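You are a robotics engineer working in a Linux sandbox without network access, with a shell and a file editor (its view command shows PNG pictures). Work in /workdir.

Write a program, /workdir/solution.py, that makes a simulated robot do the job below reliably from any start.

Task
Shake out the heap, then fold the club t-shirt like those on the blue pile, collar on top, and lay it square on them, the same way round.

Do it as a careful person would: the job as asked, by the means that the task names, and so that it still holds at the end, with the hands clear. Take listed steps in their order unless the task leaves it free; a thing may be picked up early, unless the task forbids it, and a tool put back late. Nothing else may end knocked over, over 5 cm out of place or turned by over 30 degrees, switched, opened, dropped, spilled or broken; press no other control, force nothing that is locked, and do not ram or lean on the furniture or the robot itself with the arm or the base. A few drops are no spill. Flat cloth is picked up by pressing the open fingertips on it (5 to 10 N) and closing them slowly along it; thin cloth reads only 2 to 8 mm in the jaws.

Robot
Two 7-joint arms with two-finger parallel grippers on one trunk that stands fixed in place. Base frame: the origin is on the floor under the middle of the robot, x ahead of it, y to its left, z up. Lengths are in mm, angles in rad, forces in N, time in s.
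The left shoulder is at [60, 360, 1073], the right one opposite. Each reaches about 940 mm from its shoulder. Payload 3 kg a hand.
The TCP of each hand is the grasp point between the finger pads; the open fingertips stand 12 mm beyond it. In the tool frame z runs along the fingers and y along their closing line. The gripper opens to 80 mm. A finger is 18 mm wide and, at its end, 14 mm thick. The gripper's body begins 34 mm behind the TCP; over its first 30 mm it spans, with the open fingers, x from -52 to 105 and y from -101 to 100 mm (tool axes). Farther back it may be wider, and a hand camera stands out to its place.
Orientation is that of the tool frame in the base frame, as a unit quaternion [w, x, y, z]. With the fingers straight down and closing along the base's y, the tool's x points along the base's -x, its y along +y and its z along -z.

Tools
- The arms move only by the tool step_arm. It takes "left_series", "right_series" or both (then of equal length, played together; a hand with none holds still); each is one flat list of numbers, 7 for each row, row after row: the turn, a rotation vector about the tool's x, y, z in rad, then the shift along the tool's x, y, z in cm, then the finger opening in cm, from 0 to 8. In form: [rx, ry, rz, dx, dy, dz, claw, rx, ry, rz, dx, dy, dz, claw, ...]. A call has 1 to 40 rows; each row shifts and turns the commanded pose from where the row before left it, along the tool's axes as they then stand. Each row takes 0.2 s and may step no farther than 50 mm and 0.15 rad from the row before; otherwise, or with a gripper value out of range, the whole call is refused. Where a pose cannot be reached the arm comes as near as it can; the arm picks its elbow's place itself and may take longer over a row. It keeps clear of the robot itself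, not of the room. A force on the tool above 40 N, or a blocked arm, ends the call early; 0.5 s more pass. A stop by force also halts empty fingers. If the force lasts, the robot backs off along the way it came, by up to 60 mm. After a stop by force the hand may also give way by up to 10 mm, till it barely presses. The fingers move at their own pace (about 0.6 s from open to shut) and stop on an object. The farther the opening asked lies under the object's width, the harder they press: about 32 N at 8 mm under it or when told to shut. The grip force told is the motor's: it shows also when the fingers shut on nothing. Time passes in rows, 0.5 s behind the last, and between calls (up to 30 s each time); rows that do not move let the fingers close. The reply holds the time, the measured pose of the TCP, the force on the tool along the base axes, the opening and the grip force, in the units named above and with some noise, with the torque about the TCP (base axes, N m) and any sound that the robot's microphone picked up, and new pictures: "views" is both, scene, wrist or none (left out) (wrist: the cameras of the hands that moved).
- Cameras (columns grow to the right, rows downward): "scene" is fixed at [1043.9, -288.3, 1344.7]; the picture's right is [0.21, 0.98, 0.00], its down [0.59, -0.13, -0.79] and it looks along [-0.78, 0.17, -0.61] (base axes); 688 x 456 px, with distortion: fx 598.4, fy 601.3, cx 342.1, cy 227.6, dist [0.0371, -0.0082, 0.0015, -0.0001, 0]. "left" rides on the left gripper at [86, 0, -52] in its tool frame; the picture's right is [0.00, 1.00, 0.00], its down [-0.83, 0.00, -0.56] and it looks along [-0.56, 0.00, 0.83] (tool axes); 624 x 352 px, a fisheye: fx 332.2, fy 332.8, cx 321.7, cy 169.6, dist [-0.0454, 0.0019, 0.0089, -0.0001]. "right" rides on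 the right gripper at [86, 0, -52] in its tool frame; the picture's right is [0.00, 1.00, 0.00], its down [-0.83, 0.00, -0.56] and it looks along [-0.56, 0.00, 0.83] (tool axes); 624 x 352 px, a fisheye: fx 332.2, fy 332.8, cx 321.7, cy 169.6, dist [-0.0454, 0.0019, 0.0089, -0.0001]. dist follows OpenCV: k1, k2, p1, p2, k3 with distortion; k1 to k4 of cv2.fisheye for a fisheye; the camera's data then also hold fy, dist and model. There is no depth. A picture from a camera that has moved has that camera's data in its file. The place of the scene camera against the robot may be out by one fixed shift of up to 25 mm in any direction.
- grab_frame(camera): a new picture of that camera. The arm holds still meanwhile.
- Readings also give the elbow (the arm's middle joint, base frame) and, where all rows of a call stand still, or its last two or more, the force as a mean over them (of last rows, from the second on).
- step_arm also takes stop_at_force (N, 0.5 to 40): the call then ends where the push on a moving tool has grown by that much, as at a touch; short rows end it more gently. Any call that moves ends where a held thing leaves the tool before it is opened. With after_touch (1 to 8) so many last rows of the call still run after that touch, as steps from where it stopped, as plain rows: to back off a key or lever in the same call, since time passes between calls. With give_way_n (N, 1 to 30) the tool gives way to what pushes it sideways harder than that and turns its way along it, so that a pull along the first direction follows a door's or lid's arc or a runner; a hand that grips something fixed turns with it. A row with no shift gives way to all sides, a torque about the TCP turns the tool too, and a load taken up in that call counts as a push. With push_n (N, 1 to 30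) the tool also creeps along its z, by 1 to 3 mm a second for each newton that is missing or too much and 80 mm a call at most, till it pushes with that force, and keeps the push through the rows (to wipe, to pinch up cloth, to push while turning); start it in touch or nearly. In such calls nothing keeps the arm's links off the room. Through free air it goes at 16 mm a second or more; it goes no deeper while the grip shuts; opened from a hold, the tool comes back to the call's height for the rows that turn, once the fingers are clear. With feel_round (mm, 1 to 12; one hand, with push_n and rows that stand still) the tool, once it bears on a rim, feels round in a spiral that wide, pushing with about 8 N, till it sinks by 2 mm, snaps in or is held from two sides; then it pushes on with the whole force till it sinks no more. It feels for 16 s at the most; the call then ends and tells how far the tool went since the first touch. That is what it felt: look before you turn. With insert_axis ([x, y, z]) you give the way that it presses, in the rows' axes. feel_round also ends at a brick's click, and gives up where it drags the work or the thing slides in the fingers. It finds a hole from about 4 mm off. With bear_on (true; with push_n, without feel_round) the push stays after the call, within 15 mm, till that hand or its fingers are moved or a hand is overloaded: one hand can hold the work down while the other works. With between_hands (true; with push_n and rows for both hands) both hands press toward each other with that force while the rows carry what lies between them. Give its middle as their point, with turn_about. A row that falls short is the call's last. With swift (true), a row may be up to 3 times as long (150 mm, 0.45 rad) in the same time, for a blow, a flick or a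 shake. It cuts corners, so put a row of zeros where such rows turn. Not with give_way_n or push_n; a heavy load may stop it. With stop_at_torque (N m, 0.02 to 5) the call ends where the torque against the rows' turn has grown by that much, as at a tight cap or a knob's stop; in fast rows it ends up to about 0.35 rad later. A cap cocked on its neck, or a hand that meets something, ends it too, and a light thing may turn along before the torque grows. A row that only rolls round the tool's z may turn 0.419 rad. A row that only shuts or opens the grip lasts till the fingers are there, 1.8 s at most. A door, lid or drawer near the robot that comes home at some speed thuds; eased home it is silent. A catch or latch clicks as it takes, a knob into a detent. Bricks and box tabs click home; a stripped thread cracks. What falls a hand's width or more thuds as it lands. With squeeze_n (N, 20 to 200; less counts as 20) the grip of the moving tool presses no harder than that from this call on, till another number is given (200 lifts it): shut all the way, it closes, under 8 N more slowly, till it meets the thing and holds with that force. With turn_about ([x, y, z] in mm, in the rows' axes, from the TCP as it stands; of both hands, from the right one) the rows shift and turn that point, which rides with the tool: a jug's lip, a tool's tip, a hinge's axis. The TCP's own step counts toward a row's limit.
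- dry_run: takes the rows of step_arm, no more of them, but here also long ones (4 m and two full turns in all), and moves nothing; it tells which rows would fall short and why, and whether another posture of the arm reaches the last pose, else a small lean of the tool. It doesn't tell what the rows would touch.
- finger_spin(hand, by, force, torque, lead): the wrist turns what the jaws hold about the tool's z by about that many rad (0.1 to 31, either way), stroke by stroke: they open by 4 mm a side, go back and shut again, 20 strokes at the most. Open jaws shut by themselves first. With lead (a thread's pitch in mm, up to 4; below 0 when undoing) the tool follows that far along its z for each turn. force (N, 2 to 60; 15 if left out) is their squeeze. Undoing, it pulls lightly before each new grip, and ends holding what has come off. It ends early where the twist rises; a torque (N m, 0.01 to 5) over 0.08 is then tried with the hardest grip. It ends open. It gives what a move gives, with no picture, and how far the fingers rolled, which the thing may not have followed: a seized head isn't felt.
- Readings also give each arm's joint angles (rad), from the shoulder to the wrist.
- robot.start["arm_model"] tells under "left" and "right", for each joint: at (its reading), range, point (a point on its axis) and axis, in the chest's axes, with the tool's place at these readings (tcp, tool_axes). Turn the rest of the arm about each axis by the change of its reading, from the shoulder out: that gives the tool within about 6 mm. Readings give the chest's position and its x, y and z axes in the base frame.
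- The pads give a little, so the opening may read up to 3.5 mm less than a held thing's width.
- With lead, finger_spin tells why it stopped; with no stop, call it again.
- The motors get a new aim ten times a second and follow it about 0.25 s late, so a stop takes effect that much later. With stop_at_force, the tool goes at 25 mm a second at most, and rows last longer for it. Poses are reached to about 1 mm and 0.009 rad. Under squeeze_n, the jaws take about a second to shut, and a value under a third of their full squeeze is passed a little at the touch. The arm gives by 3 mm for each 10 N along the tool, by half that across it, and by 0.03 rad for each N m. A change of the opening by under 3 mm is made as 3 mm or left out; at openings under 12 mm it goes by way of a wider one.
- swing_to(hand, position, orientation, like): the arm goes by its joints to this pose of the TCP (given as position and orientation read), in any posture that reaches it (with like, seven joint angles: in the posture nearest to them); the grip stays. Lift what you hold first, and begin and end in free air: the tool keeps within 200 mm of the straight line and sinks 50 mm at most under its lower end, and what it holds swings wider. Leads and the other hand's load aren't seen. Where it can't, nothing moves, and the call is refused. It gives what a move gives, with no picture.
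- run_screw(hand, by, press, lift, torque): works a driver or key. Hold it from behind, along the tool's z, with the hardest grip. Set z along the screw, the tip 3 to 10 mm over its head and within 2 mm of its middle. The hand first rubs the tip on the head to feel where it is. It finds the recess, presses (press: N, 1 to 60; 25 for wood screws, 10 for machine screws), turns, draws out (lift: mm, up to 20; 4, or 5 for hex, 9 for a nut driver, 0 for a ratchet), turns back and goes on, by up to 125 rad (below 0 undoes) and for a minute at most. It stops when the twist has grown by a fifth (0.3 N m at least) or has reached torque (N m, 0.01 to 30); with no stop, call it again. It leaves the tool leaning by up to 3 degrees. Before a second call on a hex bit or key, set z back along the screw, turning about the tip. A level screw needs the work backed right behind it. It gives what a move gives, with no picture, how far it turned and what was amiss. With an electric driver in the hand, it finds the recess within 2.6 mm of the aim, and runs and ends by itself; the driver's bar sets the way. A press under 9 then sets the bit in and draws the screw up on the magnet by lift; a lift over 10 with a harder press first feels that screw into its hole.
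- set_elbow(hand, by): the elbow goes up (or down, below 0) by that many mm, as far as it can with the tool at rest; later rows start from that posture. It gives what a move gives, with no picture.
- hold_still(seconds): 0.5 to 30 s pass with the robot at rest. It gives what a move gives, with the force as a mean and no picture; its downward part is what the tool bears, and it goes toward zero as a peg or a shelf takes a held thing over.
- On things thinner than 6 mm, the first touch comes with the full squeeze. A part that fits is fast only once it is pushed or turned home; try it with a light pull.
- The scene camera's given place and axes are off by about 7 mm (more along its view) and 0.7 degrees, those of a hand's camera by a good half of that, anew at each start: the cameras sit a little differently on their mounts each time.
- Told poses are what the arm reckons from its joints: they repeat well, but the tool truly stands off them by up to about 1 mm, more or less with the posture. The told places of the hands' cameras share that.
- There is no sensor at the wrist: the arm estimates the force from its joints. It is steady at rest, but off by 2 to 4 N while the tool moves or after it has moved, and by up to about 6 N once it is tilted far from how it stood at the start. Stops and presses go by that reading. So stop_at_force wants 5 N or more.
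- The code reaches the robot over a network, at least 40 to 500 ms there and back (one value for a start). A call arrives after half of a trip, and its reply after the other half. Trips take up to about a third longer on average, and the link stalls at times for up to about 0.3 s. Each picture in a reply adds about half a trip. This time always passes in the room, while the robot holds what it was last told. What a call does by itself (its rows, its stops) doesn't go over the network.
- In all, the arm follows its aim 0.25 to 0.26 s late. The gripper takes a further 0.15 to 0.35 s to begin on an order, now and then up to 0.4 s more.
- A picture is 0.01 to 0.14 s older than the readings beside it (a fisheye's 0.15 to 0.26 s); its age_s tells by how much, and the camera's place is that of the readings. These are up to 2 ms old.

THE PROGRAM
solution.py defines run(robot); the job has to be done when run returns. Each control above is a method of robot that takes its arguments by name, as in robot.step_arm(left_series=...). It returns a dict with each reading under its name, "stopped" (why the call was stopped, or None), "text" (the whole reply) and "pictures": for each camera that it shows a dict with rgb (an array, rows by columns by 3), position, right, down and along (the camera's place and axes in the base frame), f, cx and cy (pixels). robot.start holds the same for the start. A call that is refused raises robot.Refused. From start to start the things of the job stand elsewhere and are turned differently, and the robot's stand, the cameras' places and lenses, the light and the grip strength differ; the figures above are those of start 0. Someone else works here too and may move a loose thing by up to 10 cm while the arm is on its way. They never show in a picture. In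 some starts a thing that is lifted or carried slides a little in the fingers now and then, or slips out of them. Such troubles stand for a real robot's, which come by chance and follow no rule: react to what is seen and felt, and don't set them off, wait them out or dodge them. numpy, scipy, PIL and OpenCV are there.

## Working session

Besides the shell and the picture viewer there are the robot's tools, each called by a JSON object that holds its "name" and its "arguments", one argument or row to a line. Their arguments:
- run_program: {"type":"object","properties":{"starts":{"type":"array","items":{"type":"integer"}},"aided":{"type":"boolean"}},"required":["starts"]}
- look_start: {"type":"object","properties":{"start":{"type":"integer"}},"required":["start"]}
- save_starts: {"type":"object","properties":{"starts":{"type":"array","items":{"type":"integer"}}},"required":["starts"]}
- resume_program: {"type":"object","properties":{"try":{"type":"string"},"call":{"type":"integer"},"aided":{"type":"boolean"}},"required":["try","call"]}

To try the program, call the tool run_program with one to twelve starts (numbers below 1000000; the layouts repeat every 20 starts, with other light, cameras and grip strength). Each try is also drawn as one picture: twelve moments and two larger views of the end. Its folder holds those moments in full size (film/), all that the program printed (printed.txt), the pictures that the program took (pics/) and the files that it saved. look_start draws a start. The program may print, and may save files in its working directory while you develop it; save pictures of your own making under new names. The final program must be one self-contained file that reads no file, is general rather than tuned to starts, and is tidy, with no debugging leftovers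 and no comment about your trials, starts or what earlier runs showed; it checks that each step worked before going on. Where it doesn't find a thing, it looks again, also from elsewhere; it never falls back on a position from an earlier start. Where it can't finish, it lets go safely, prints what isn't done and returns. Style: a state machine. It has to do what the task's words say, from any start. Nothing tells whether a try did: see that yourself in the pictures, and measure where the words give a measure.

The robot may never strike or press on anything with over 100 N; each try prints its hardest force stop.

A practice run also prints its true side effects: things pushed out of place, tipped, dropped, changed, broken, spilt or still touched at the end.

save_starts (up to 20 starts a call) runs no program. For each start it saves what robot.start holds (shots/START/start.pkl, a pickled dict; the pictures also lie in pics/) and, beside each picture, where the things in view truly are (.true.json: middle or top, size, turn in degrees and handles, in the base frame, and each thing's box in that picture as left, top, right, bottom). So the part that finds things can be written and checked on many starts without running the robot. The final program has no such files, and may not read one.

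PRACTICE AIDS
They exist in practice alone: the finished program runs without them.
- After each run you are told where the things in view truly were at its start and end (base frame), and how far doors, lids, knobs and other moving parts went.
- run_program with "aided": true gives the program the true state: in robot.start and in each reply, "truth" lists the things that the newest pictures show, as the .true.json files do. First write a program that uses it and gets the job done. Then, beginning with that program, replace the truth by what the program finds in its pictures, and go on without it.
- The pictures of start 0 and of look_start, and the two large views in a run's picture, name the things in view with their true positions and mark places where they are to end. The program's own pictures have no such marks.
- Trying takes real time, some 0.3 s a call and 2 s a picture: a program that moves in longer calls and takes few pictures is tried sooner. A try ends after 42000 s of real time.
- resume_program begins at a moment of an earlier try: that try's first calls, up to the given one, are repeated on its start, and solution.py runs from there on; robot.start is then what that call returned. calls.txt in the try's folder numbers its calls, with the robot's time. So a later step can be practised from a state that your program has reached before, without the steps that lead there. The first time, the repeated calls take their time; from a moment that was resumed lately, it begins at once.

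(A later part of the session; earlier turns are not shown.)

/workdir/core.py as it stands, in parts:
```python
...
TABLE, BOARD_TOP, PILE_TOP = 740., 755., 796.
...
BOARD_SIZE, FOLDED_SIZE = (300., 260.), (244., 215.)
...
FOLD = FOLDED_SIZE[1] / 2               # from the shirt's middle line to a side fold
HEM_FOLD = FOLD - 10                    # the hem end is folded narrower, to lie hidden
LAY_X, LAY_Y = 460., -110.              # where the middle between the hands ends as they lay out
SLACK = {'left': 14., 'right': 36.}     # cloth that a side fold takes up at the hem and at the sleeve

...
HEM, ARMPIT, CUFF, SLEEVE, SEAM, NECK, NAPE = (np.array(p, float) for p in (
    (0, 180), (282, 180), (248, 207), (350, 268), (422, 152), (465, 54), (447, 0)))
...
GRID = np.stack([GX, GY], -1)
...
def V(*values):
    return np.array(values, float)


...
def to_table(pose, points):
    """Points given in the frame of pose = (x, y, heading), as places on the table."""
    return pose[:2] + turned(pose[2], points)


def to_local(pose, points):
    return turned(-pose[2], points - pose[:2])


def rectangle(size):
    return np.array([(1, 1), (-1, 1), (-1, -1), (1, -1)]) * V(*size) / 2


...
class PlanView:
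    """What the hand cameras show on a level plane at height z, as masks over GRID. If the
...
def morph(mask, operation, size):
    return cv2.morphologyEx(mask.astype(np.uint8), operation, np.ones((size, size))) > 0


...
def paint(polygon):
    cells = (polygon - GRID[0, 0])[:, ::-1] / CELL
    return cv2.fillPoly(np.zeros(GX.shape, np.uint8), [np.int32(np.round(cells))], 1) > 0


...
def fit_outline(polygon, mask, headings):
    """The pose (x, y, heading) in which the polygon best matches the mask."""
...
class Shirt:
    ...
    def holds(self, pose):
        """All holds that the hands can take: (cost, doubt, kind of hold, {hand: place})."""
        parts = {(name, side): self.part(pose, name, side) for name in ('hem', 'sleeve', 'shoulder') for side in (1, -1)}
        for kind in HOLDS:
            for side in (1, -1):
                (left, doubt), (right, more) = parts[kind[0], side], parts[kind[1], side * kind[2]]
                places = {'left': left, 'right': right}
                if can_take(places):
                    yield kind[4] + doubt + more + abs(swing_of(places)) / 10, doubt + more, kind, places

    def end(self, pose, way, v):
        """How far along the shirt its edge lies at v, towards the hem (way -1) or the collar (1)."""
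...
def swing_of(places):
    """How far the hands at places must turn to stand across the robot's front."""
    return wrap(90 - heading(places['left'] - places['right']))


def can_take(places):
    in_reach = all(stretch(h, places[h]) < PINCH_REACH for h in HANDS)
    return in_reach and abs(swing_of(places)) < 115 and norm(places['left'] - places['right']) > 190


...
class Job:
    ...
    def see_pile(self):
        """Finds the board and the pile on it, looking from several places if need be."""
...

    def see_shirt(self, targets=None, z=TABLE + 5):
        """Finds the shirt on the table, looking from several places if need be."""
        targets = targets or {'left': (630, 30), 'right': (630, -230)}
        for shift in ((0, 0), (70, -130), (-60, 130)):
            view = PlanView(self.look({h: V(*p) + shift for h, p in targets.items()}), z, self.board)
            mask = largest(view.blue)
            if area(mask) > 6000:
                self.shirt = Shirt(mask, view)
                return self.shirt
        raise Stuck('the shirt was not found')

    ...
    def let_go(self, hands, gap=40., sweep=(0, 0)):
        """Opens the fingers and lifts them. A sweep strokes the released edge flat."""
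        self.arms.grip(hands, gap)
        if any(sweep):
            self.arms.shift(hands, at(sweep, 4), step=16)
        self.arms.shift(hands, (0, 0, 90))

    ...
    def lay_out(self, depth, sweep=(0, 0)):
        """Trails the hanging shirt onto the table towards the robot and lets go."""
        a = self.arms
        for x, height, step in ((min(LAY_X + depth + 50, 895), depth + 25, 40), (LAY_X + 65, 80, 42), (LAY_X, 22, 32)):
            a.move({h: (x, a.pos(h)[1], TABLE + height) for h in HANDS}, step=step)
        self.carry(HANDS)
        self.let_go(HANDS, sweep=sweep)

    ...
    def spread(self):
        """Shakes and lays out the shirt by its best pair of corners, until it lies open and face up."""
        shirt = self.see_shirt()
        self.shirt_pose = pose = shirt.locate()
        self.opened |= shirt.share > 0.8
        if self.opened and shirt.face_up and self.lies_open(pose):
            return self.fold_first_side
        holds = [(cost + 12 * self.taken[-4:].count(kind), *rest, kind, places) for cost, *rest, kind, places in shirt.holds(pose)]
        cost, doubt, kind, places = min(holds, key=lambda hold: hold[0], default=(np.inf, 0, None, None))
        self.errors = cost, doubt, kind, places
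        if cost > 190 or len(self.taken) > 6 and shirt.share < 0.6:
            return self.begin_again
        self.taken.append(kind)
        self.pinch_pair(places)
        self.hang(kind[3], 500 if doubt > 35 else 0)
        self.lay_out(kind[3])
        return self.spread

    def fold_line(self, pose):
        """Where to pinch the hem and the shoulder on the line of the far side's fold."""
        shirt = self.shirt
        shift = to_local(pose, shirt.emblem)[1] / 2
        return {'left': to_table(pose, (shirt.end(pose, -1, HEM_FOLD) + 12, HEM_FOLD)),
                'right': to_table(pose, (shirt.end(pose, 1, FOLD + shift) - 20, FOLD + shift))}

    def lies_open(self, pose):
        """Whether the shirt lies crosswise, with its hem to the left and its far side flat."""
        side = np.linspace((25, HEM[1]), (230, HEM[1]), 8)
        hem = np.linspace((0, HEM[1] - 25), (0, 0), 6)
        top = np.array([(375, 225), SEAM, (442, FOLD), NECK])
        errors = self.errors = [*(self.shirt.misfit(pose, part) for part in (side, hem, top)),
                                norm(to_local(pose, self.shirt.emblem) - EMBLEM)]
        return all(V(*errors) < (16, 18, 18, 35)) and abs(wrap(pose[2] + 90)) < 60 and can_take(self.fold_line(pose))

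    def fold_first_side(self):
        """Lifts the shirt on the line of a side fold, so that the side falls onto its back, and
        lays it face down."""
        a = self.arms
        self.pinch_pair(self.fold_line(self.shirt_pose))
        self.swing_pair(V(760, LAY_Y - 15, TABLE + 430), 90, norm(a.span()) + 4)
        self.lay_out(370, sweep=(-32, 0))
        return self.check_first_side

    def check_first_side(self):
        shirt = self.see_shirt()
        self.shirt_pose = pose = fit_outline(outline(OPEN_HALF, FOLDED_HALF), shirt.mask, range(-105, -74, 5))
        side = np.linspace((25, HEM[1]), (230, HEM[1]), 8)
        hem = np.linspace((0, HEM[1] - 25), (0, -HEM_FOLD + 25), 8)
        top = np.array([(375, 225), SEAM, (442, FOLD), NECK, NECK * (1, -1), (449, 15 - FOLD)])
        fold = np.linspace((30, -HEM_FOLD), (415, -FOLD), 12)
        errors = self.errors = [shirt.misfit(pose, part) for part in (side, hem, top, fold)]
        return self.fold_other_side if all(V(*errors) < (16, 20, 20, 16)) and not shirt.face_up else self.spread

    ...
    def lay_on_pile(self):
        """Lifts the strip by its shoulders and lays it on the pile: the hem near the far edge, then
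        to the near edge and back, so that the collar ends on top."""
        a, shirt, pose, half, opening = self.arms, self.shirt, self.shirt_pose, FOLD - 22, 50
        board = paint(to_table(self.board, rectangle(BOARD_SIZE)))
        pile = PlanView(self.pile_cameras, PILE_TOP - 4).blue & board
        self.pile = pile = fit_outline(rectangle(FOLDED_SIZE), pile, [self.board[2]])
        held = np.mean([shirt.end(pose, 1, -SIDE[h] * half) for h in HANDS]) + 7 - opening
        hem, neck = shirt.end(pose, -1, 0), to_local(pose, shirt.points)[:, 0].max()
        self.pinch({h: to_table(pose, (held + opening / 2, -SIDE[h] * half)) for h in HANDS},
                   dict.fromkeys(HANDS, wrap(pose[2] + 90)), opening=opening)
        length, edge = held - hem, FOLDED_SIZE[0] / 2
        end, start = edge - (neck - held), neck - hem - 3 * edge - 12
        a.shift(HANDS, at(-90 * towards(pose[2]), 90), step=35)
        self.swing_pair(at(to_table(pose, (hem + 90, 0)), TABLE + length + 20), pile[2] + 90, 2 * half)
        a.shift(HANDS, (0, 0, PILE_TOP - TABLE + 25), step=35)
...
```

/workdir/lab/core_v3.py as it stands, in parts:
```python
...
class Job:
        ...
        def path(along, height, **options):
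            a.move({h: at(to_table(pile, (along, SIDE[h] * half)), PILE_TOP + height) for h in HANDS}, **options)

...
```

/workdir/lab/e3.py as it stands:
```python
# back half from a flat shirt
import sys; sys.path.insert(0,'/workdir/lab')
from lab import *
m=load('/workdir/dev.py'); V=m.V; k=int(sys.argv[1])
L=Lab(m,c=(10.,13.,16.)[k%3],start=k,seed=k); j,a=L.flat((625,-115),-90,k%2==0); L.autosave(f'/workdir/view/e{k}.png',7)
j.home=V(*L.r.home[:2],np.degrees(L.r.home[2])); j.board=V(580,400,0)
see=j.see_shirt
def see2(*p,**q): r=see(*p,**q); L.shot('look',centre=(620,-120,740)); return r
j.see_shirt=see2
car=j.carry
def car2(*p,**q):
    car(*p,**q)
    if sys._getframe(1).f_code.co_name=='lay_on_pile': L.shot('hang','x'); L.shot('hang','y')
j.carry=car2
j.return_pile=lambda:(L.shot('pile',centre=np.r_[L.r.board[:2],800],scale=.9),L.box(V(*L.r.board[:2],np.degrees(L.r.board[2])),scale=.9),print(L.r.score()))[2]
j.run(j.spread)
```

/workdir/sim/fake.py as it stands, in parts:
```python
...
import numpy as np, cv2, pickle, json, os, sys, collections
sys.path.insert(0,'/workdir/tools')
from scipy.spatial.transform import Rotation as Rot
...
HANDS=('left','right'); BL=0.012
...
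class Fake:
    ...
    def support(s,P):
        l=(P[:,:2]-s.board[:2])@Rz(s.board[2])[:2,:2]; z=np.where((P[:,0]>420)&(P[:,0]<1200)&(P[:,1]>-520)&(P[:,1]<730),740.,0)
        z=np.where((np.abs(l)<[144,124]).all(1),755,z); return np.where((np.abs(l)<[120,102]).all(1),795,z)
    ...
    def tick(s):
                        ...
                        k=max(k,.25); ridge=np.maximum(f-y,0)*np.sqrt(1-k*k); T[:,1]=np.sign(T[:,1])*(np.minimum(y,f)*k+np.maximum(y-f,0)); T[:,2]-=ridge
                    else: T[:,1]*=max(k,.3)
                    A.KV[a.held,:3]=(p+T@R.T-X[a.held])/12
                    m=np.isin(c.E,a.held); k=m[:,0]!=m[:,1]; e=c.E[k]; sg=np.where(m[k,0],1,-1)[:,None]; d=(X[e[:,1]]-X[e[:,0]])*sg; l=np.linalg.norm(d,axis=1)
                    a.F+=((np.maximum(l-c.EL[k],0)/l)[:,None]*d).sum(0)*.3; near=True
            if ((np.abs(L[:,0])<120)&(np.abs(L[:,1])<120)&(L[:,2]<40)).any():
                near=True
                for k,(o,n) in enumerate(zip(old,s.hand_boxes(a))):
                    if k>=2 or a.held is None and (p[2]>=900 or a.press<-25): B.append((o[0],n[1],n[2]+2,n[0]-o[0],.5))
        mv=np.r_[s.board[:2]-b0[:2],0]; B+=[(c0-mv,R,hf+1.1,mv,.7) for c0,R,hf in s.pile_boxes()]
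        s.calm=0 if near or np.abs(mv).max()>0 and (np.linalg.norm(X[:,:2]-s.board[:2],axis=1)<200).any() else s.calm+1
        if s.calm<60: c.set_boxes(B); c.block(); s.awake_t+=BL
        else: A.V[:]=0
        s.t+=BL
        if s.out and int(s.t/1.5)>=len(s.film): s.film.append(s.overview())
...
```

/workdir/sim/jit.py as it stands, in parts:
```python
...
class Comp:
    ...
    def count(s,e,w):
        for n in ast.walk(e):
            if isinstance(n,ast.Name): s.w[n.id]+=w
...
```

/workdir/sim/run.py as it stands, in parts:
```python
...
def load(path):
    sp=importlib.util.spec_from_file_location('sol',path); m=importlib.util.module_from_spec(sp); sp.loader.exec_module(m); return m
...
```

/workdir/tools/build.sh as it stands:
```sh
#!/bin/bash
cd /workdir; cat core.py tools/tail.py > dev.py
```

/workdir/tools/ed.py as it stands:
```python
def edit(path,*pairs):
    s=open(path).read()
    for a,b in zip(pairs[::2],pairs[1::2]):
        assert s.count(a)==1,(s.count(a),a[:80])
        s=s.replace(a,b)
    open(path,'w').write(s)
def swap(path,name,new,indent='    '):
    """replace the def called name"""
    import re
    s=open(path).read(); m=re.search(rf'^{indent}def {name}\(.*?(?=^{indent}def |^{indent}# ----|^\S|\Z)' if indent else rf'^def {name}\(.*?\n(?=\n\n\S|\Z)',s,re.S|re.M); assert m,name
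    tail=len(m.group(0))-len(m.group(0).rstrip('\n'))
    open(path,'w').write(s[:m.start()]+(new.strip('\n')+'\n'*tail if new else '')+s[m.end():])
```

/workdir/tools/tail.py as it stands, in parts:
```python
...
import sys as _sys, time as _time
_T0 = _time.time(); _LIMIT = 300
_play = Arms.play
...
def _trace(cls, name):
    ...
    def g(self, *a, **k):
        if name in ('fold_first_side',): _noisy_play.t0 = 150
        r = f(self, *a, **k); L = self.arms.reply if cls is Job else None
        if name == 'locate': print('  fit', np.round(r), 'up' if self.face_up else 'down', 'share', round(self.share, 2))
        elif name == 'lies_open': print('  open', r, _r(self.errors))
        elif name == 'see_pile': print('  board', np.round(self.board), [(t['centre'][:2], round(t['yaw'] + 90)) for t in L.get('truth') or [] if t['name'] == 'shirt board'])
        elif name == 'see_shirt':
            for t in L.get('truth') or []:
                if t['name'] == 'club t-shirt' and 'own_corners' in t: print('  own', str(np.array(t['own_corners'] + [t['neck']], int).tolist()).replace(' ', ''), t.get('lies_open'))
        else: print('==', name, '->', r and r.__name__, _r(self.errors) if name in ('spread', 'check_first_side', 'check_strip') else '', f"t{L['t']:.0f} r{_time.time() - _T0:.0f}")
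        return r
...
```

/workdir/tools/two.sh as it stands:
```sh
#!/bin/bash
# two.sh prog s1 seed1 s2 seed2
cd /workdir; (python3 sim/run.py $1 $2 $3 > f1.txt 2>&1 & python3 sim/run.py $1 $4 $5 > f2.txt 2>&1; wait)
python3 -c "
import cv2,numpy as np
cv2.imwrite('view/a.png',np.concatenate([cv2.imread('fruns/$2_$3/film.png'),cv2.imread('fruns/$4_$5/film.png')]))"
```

```bash
cd /workdir; grep -v -E '#|own' f1.txt | cut -c1-150 | head -24;  grep -v -E '#|own' f2.txt | cut -c1-150 | head -14; python3 -c "
import cv2,numpy as np
cv2.imwrite('view/a.png',cv2.resize(np.concatenate([cv2.imread(f'view/e{k}.png')[:720] for k in (0,1)]),None,fx=.6,fy=.6,interpolation=cv2.INTER_AREA))"
```

```text
  fit [619. 125. 270.] up share 0.93
  open True [2,9,4,9]
== spread -> fold_first_side [2,9,4,9] t2 r5
== fold_first_side -> check_first_side  t14 r19
== check_first_side -> spread [2,4,16,25] t19 r25
== spread -> spread [12,12,(hem,shoulder,1,425,0),{l:[681,80],r:[674,-299]}] t37 r43
  fit [582.  94. 267.] up share 0.84
  open True [3,8,7,18]
== spread -> fold_first_side [3,8,7,18] t42 r47
== fold_first_side -> check_first_side  t53 r58
== check_first_side -> spread [2,16,8,35] t58 r62
== spread -> spread [27,15,(hem,shoulder,1,425,0),{l:[661,86],r:[669,-291]}] t77 r79
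  fit [566.  89. 267.] up share 0.76
  open False [2,3,22,36]
== spread -> spread [38,13,(hem,shoulder,1,425,0),{l:[728,61],r:[679,-314]}] t98 r100
== spread -> spread [75,39,(hem,shoulder,1,425,0),{l:[718,49],r:[682,-310]}] t122 r122
  fit [524. 114. 271.] up share 0.78
  open True [15,17,8,14]
== spread -> fold_first_side [15,17,8,14] t126 r127
== fold_first_side -> check_first_side  t138 r140
== check_first_side -> spread [3,14,7,25] t143 r145
== spread -> spread [57,26,(hem,sleeve,1,460,30),{l:[680,75],r:[761,-242]}] t162 r162
  fit [535. 110. 287.] up share 0.84
  open False [23,36,31,11]
== spread -> spread [22,22,(hem,shoulder,1,425,0),{l:[466,95],r:[482,-276]}] t19 r24
== spread -> spread [37,24,(hem,shoulder,1,425,0),{l:[764,60],r:[724,-310]}] t41 r49
  fit [582. 102. 265.] up share 0.85
  open False [3,20,6,17]
== spread -> spread [50,25,(hem,shoulder,1,425,0),{l:[740,55],r:[690,-312]}] t63 r68
== spread -> spread [60,29,(hem,sleeve,1,460,30),{l:[741,55],r:[794,-261]}] t86 r90
  fit [560. 128. 282.] up share 0.86
  open False [47,58,6,18]
   !! arms close call 22 t=92.5 row 7 -3
   !! arms close call 23 t=96.2 row 0 -62
== spread -> spread [66,1,(shoulder,shoulder,-1,405,55),{l:[504,-297],r:[781,-239]}] t109 r113
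  fit [ 838. -105.  179.] up share 0.86
  open False [9,4,34,8]
== spread -> spread [116,49,(shoulder,shoulder,-1,405,55),{l:[451,17],r:[442,-240]}] t136 r137
```

View /workdir/view/a.png

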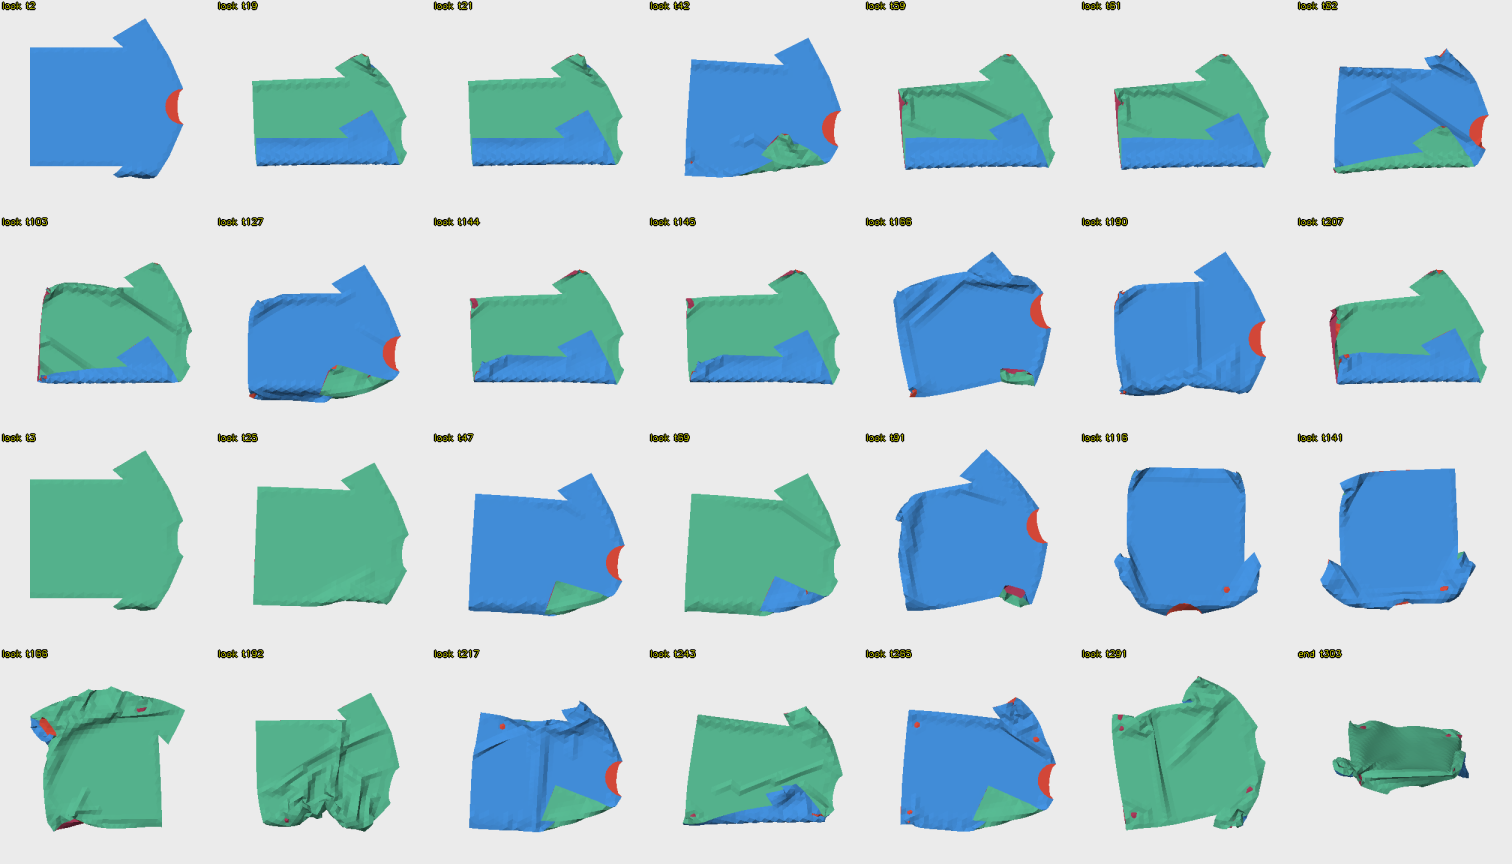

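```bash
cd /workdir; python3 - <<'E'
import sys; sys.path.insert(0,'/workdir/tools')
from ed import *
P='core.py'
edit(P,"SLACK = {","BEND = 14.                              # cloth that the bend of the first side fold takes up\nSLACK = {",
"""                if can_take(places):
                    yield kind[4] + doubt + more + abs(swing_of(places)) / 10, doubt + more, kind, places
""","""                ends_face_down = kind[:3:2] == ('hem', 1) and self.face_up == (side == 1)
                if can_take(places):
                    yield kind[4] + doubt + more + abs(swing_of(places)) / 10 + 20 * ends_face_down, doubt + more, kind, places
""","hem = np.linspace((0, HEM[1] - 25), (0, 0), 6)","hem = np.linspace((0, HEM[1] - 25), (0, HEM_FOLD), 4)","(16, 18, 18, 35)","(18, 22, 22, 40)",
"min(LAY_X + depth + 50, 895)","895","cost + 12 * self.taken[-4:].count(kind)","cost + 12 * max(self.taken[-5:].count(kind) - 2, 0)")
swap(P,'fold_line','''
    def fold_line(self, pose):
        """Where to pinch the hem and the shoulder on the line of the far side's fold."""
        shirt = self.shirt
        hem, top = HEM_FOLD + BEND, FOLD + BEND + to_local(pose, shirt.emblem)[1] / 2
        return {'left': to_table(pose, (shirt.end(pose, -1, hem) + 12, hem)),
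                'right': to_table(pose, (shirt.end(pose, 1, top) - 20, top))}
''')
edit('tools/tail.py',"_LIMIT = 300","_LIMIT = int(__import__('os').environ.get('LIM', 300))","_noisy_play.t0 = 150","_noisy_play.t0 = int(__import__('os').environ.get('LIM', 150))")
E
tools/build.sh; export LIM=80; (python3 lab/e3.py 0 > f1.txt 2>&1 & python3 lab/e3.py 1 > f2.txt 2>&1; wait); for f in f1 f2; do grep -v -E '#|own' $f.txt | cut -c1-170 | head -24; done; python3 -c "
import cv2,numpy as np
cv2.imwrite('view/a.png',cv2.resize(np.concatenate([cv2.imread(f'view/e{k}.png')[:720] for k in (0,1)]),None,fx=.6,fy=.6,interpolation=cv2.INTER_AREA))"
```

```text
  fit [619. 125. 270.] up share 0.93
  open True [2,9,4,9]
== spread -> fold_first_side [2,9,4,9] t2 r5
== fold_first_side -> check_first_side  t14 r20
== check_first_side -> spread [2,4,15,21] t19 r27
== spread -> spread [12,12,(hem,shoulder,1,425,0),{l:[696,65],r:[669,-312]}] t37 r45
  fit [565.  93. 269.] up share 0.84
  open True [5,8,11,21]
== spread -> fold_first_side [5,8,11,21] t42 r50
== fold_first_side -> check_first_side  t54 r61
== check_first_side -> spread [24,17,9,4] t59 r64
== spread -> spread [17,16,(hem,shoulder,1,425,0),{l:[684,79],r:[688,-295]}] t77 r76
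  fit [564.  94. 269.] up share 0.75
  open True [3,10,10,30]
== spread -> fold_first_side [3,10,10,30] t82 r79
== fold_first_side -> check_first_side  t94 r87
== check_first_side -> spread [2,19,20,33] t99 r91
== spread -> spread [13,13,(hem,shoulder,1,425,0),{l:[660,92],r:[681,-285]}] t117 r103
  fit [574.  94. 267.] up share 0.83
  open True [2,11,5,23]
== spread -> fold_first_side [2,11,5,23] t121 r106
== fold_first_side -> check_first_side  t133 r115
== check_first_side -> spread [2,16,7,20] t138 r118
== spread -> spread [31,18,(hem,shoulder,1,425,0),{l:[685,70],r:[674,-305]}] t157 r128
== spread -> spread [24,23,(hem,shoulder,1,425,0),{l:[785,94],r:[765,-276]}] t20 r25
  fit [583. 102. 266.] up share 0.85
  open True [2,19,4,16]
== spread -> fold_first_side [2,19,4,16] t24 r29
== fold_first_side -> check_first_side  t37 r41
== check_first_side -> fold_other_side [5,19,7,14] t42 r47
== fold_other_side -> check_strip  t51 r56
== check_strip -> bring_pile [-8,1,-14,-10,25] t56 r60
  board [580. 393.   0.] [([580.0, 400.0], 0)]
  board [580. 253.  -0.] [([581.0, 257.0], 0)]
== bring_pile -> lay_on_pile  t77 r64
== lay_on_pile -> check_result  t98 r80
  board [579. 248.  -0.] [([581.0, 257.0], 0)]
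== check_result -> <lambda>  t104 r84
{'t': 105, 'awake': 58, 'lo': [39.0, -9.0], 'hi': [44.0, 36.0], 'z': [-42.0, 59.0], 'neck': [152.0, 18.0], 'board': [-73.0, 124.0, -26.0]}
```

View /workdir/view/a.png

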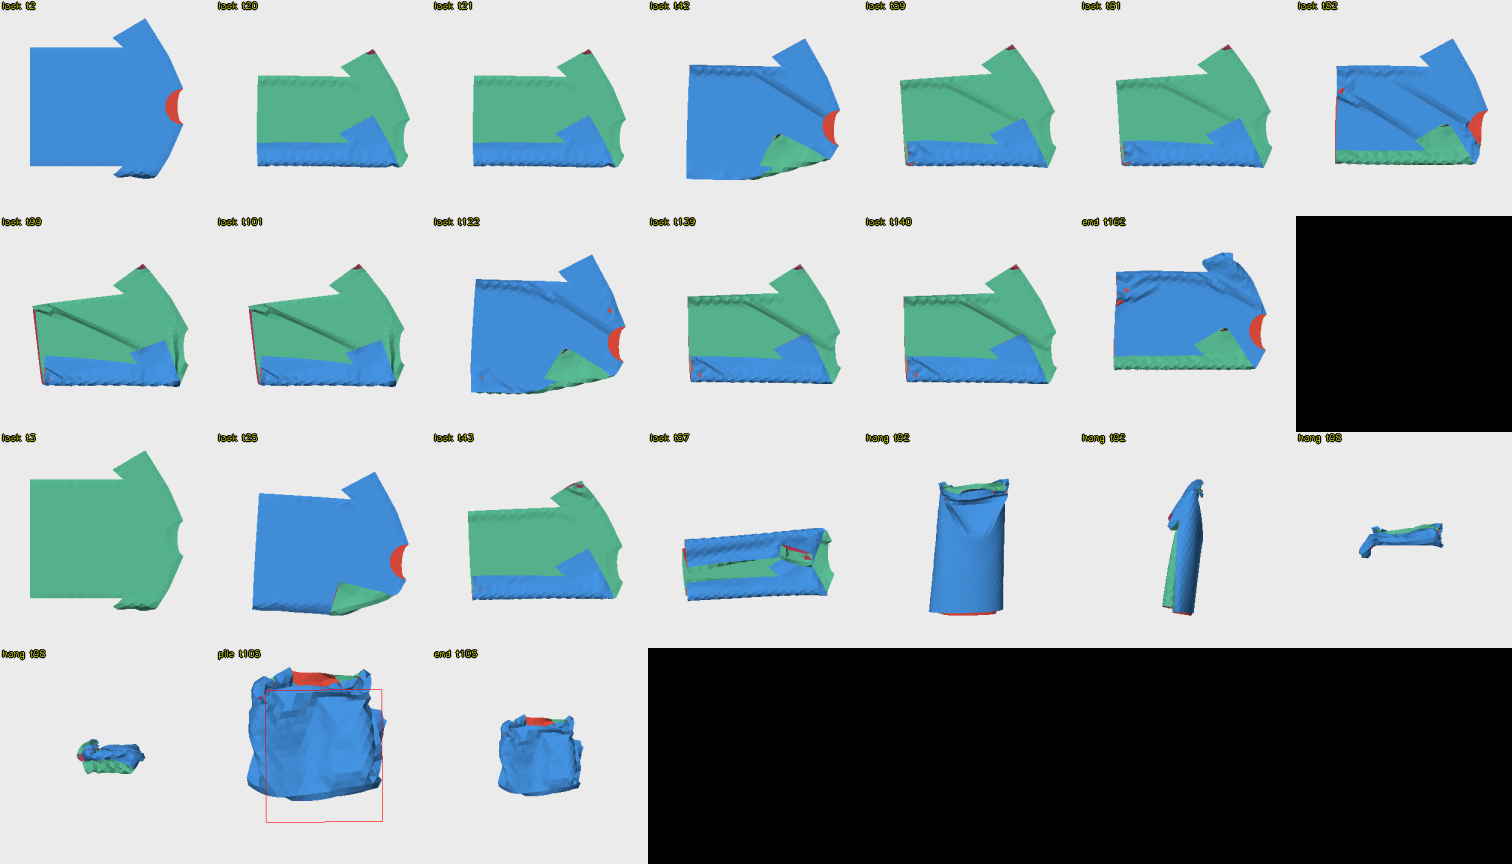

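```bash
cd /workdir; python3 - <<'E'
import sys; sys.path.insert(0,'/workdir/tools')
from ed import *
P='core.py'
edit(P,"""        board = paint(to_table(self.board, rectangle(BOARD_SIZE)))
        pile = PlanView(self.pile_cameras, PILE_TOP - 4).blue & board
        self.pile = pile = fit_outline(rectangle(FOLDED_SIZE), pile, [self.board[2]])
""","""        self.pile = pile = fit_outline(rectangle(FOLDED_SIZE), self.pile_top(PILE_TOP - 4), [self.board[2]])
""","""    def see_shirt(self""","""    def pile_top(self, z):
        \"\"\"What the pile covered, at the height z, when the board was last seen.\"\"\"
        blue = morph(PlanView(self.pile_cameras, z).blue, cv2.MORPH_OPEN, 3)
        blue &= paint(to_table(self.board, rectangle(V(*FOLDED_SIZE) + 40)))
        return paint(cv2.convexHull(np.float32(GRID[blue]))[:, 0])

    def see_shirt(self""","self.lay_out(370, sweep=(-32, 0))","self.lay_out(370, sweep=(-48, 0))","self.let_go(HANDS, sweep=sweep)","self.let_go(HANDS, 32., sweep)",
"(16, 20, 20, 16)","(20, 24, 22, 22)","(415, -FOLD), 12)","(400, -FOLD), 12)")
edit('sim/fake.py',"(p[2]>=900 or a.press<-25)","(p[2]>=900 or a.press<-25 or a.gap>25 and s.t-getattr(a,'free_t',-9)<3 and p[2]-12>s.support(p[None])[0]+5)")
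E
cat > lab/pile.py <<'E'
import json,glob,sys,numpy as np,cv2
sys.path[:0]=['tools','.']; from geo import load
import core as m
class J(m.Job):
    def __init__(s,c): s.c=c; s.board=None; s.n=0
    def look(s,t): s.n+=1; return [s.c]
def T(s):
    L=[t for c in('scene','left','right') for t in json.load(open(f'shots/{s}/pics/000_{c}.true.json'))['things']]
    f=lambda t:np.array([*t['centre'][:2],t['yaw']+90]); B=[f(t) for t in L if t['name']=='shirt board']; P=[f(t) for t in L if t['name']=='folded club t-shirt' and t['centre'][2]>780]
    return (B or P)[0],P[0]
for f,s in [(f'shots/{s}/pics/000_left.png',s) for s in range(20) if s not in(1,6,15)]+[('runs/009_start11/pics/001_left.png',11)]+[(f'runs/009_start18/pics/00{k}_left.png',18) for k in(1,3,4)]:
    j=J(load(f)); B,P=T(s)
    try: j.see_pile()
    except m.Stuck: print(f,'stuck'); continue
    p=m.fit_outline(m.rectangle(m.FOLDED_SIZE),j.pile_top(792),[j.board[2]]); l=m.to_local(p,m.GRID[j.pile_top(792)])
    print(f[:16],j.n,'pile-board',P-B,'board err',np.round(j.board-B),'pile err',np.round(p-P),np.round(np.ptp(l,axis=0)))
E
python3 lab/pile.py; tools/build.sh; unset LIM; tools/two.sh dev.py 0 20 11 31; for f in f1 f2; do grep -v -E '#|own' $f.txt | cut -c1-170 | head -50; done
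```

```text
shots/0/pics/000 1 pile-board [ 3. -2.  1.] board err [-3. -4.  0.] pile err [-21. -10.   2.] [234. 204.]
shots/2/pics/000 1 pile-board [ 3. -1.  1.] board err [-1. -3. -1.] pile err [-8. -2. -5.] [236. 207.]
shots/3/pics/000 1 pile-board [ 2. -2.  1.] board err [ 0.  3. -0.] pile err [-11.   5.   0.] [243. 210.]
shots/4/pics/000 1 pile-board [ 2. -1.  1.] board err [-0.  2.  0.] pile err [-16.   5.   3.] [242. 207.]
shots/5/pics/000 1 pile-board [ 2. -2.  1.] board err [-4. -6. -1.] pile err [-18.  -4.   2.] [244. 209.]
shots/7/pics/000 1 pile-board [ 3. -1.  2.] board err [-5. -4.  1.] pile err [-12.  -5.  -5.] [231. 213.]
shots/8/pics/000 1 pile-board [0. 0. 0.] board err [-5. -7. -1.] pile err [-11.  -8.  -4.] [239. 207.]
shots/9/pics/000 1 pile-board [ 2. -2.  2.] board err [-1.  0.  0.] pile err [-16.   0.   5.] [246. 211.]
shots/10/pics/00 1 pile-board [3. 0. 1.] board err [ 1.  4. -0.] pile err [-8. -6.  2.] [242. 207.]
shots/11/pics/00 1 pile-board [ 2. -2.  1.] board err [-9.  2. -0.] pile err [-12.  -1.  -4.] [234. 213.]
shots/12/pics/00 1 pile-board [3. 0. 1.] board err [ 0. -3. -1.] pile err [-14.  -4.  -4.] [243. 208.]
shots/13/pics/00 1 pile-board [ 3. -1.  1.] board err [-4.  3.  0.] pile err [12. -5.  1.] [217. 206.]
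shots/14/pics/00 1 pile-board [3. 0. 1.] board err [ 0. -4. -0.] pile err [-13.  -4.  -3.] [238. 207.]
shots/16/pics/00 1 pile-board [3. 0. 1.] board err [6. 7. 0.] pile err [-2.  7. -5.] [238. 213.]
shots/17/pics/00 1 pile-board [2. 0. 2.] board err [-2.  4.  0.] pile err [-13.   2.  -9.] [243. 215.]
shots/18/pics/00 1 pile-board [ 3. -1.  1.] board err [ 5. -5. -1.] pile err [-2. -6. -7.] [227. 210.]
shots/19/pics/00 1 pile-board [3. 0. 1.] board err [ 2. -6.  0.] pile err [-10.  -6.  -4.] [240. 206.]
runs/009_start11 1 pile-board [ 2. -2.  1.] board err [-12.  -3.  -0.] pile err [-17.  -6.   3.] [243. 210.]
runs/009_start18 1 pile-board [ 3. -1.  1.] board err [ 5. -5. -1.] pile err [ -1. -11.   2.] [241. 208.]
runs/009_start18 1 pile-board [ 3. -1.  1.] board err [ 4. -4. -1.] pile err [-5. -5.  0.] [237. 212.]
  board [636. 103. -15.] [([636.0, 104.0], -16)]
  board [637. 191.   9.] [([635.0, 191.0], 9)]
  board [600. 392.  10.] [([602.0, 396.0], 9)]
== clear_table -> shake_out  t24 r14
== shake_out -> hang_from_tip  t45 r33
   !! arms close call 14 t=59.2 row 5 11
== hang_from_tip -> stretch_ends  t64 r48
== stretch_ends -> hang_from_tip  t66 r51
== hang_from_tip -> stretch_ends  t88 r65
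== stretch_ends -> hang_from_tip  t91 r68
   !! arms close call 24 t=106.6 row 5 11
== hang_from_tip -> stretch_ends  t112 r79
== stretch_ends -> spread  t132 r93
  fit [560.  22. 232.] up share 0.46
Trying again: the cloth is not in the fingers
   !! short left call 35 t=147.7 row 2 by 100 mm 0.24 rad at [ 592.  -68. 1213.] q [0.61 0.92 0.15 0.5  0.01 2.19 0.71]
   swing_to left [0.64 1.   0.15 0.5  0.   2.18 0.73] 162.16383629850273
   !! short left call 37 t=152.6 row 0 by 163 mm 0.40 rad at [ 610. -100. 1212.] q [0.64 1.   0.15 0.5  0.   2.18 0.73]
   swing_to left [0.64 1.   0.15 0.5  0.   2.18 0.73] 162.16383629850273
   !! short left call 39 t=157.3 row 0 by 163 mm 0.40 rad at [ 609. -101. 1213.] q [0.64 1.   0.15 0.5  0.   2.18 0.73]
   swing_to left [0.64 1.   0.15 0.5  0.   2.18 0.73] 162.16383629850273
Not done: the hands cannot be raised
real 101 {'t': 162, 'awake': 103, 'lo': [-331.0, -499.0], 'hi': [-291.0, -331.0], 'z': [-794.0, -729.0], 'neck': [-270.0, -596.0], 'board': [-35.0, 291.0, 25.0]}
/workdir/dev.py:1066: RuntimeWarning: invalid value encountered in cast
  def _r(e): return str([np.round(x).astype(int).tolist() if isinstance(x, (float, np.floating, np.ndarray)) else {k[0]: np.round(v).astype(int).tolist() for k, v in x.it
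  board [656. 214. -11.] [([654.0, 214.0], -9)]
  board [659. 127.  10.] [([651.0, 131.0], 11)]
  board [628. 303.  10.] [([620.0, 307.0], 10)]
  board [603. 396.  10.] [([604.0, 401.0], 10)]
== clear_table -> shake_out  t60 r18
== shake_out -> shake_out  t67 r22
== shake_out -> hang_from_tip  t88 r44
   !! arms close call 29 t=103.0 row 5 11
== hang_from_tip -> stretch_ends  t108 r63
== stretch_ends -> hang_from_tip  t110 r65
Trying again: the cloth is not in the fingers
== spread -> begin_again [-9223372036854775808,0,None,None] t124 r73
== begin_again -> hang_from_tip  t124 r73
   !! hand body hits left t=129.7 [791. 403. 761.]
Trying again: the cloth is not in the fingers
== spread -> begin_again [-9223372036854775808,0,None,None] t137 r79
== begin_again -> hang_from_tip  t137 r79
Trying again: the cloth is not in the fingers
== spread -> begin_again [-9223372036854775808,0,None,None] t150 r86
== begin_again -> hang_from_tip  t150 r86
   !! arms close call 43 t=165.3 row 5 11
== hang_from_tip -> stretch_ends  t170 r101
== stretch_ends -> hang_from_tip  t173 r103
== hang_from_tip -> stretch_ends  t195 r126
== stretch_ends -> hang_from_tip  t198 r130
   !! pressed hard left t=204.1 12.029411764704378
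   !! force stop t=204.1 left
Trying again: a hand was stopped
== spread -> spread [35,34,(hem,shoulder,1,425,0),{l:[728,-60],r:[782,-432]}] t226 r158
  fit [ 119. -111.  349.] up share 0.33
== spread -> spread [85,28,(shoulder,shoulder,-1,405,55),{l:[554,-35],r:[494,-321]}] t248 r181
== spread -> spread [75,19,(shoulder,shoulder,-1,405,55),{l:[612,118],r:[566,-150]}] t270 r200
== spread -> spread [121,70,(hem,hem,-1,445,45),{l:[705,-95],r:[442,-229]}] t295 r221
  fit [ 387. -372.   46.] up share 0.45
real 227 {'t': 305, 'awake': 176, 'lo': [-156.0, -564.0], 'hi': [-107.0, -417.0], 'z': [-54.0, 29.0], 'neck': [-98.0, -647.0], 'board': [-49.0, 186.0, 19.0]}
Traceback (most recent call last):
  File "/workdir/sim/run.py", line 9, in <module>
    try: load(sys.argv[1]).run(r)
         ~~~~~~~~~~~~~~~~~~~~~^^^
  File "/workdir/dev.py", line 1046, in run
    Job(robot).run()
    ~~~~~~~~~~~~~~^^
  File "/workdir/dev.py", line 1036, in run
    state = state()
  File "/workdir/dev.py", line 1071, in g
    r = f(self, *a, **k); L = self.arms.reply if cls is Job else None
  File "/workdir/dev.py", line 910, in spread
    self.pinch_pair(places)Traceback (most recent call last):
  File "/workdir/lab/pile.py", line 12, in <module>
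    j=J(load(f)); B,P=T(s)
        ~~~~^^^
  File "/workdir/tools/geo.py", line 33, in load
    cam=json.load(open(png[:-4]+'.json')); cam['rgb']=cv2.imread(png)[...,::-1].copy(); return cam
                  ~~~~^^^^^^^^^^^^^^^^^^
FileNotFoundError: [Errno 2] No such file or directory: 'runs/009_start18/pics/004_left.json'
```

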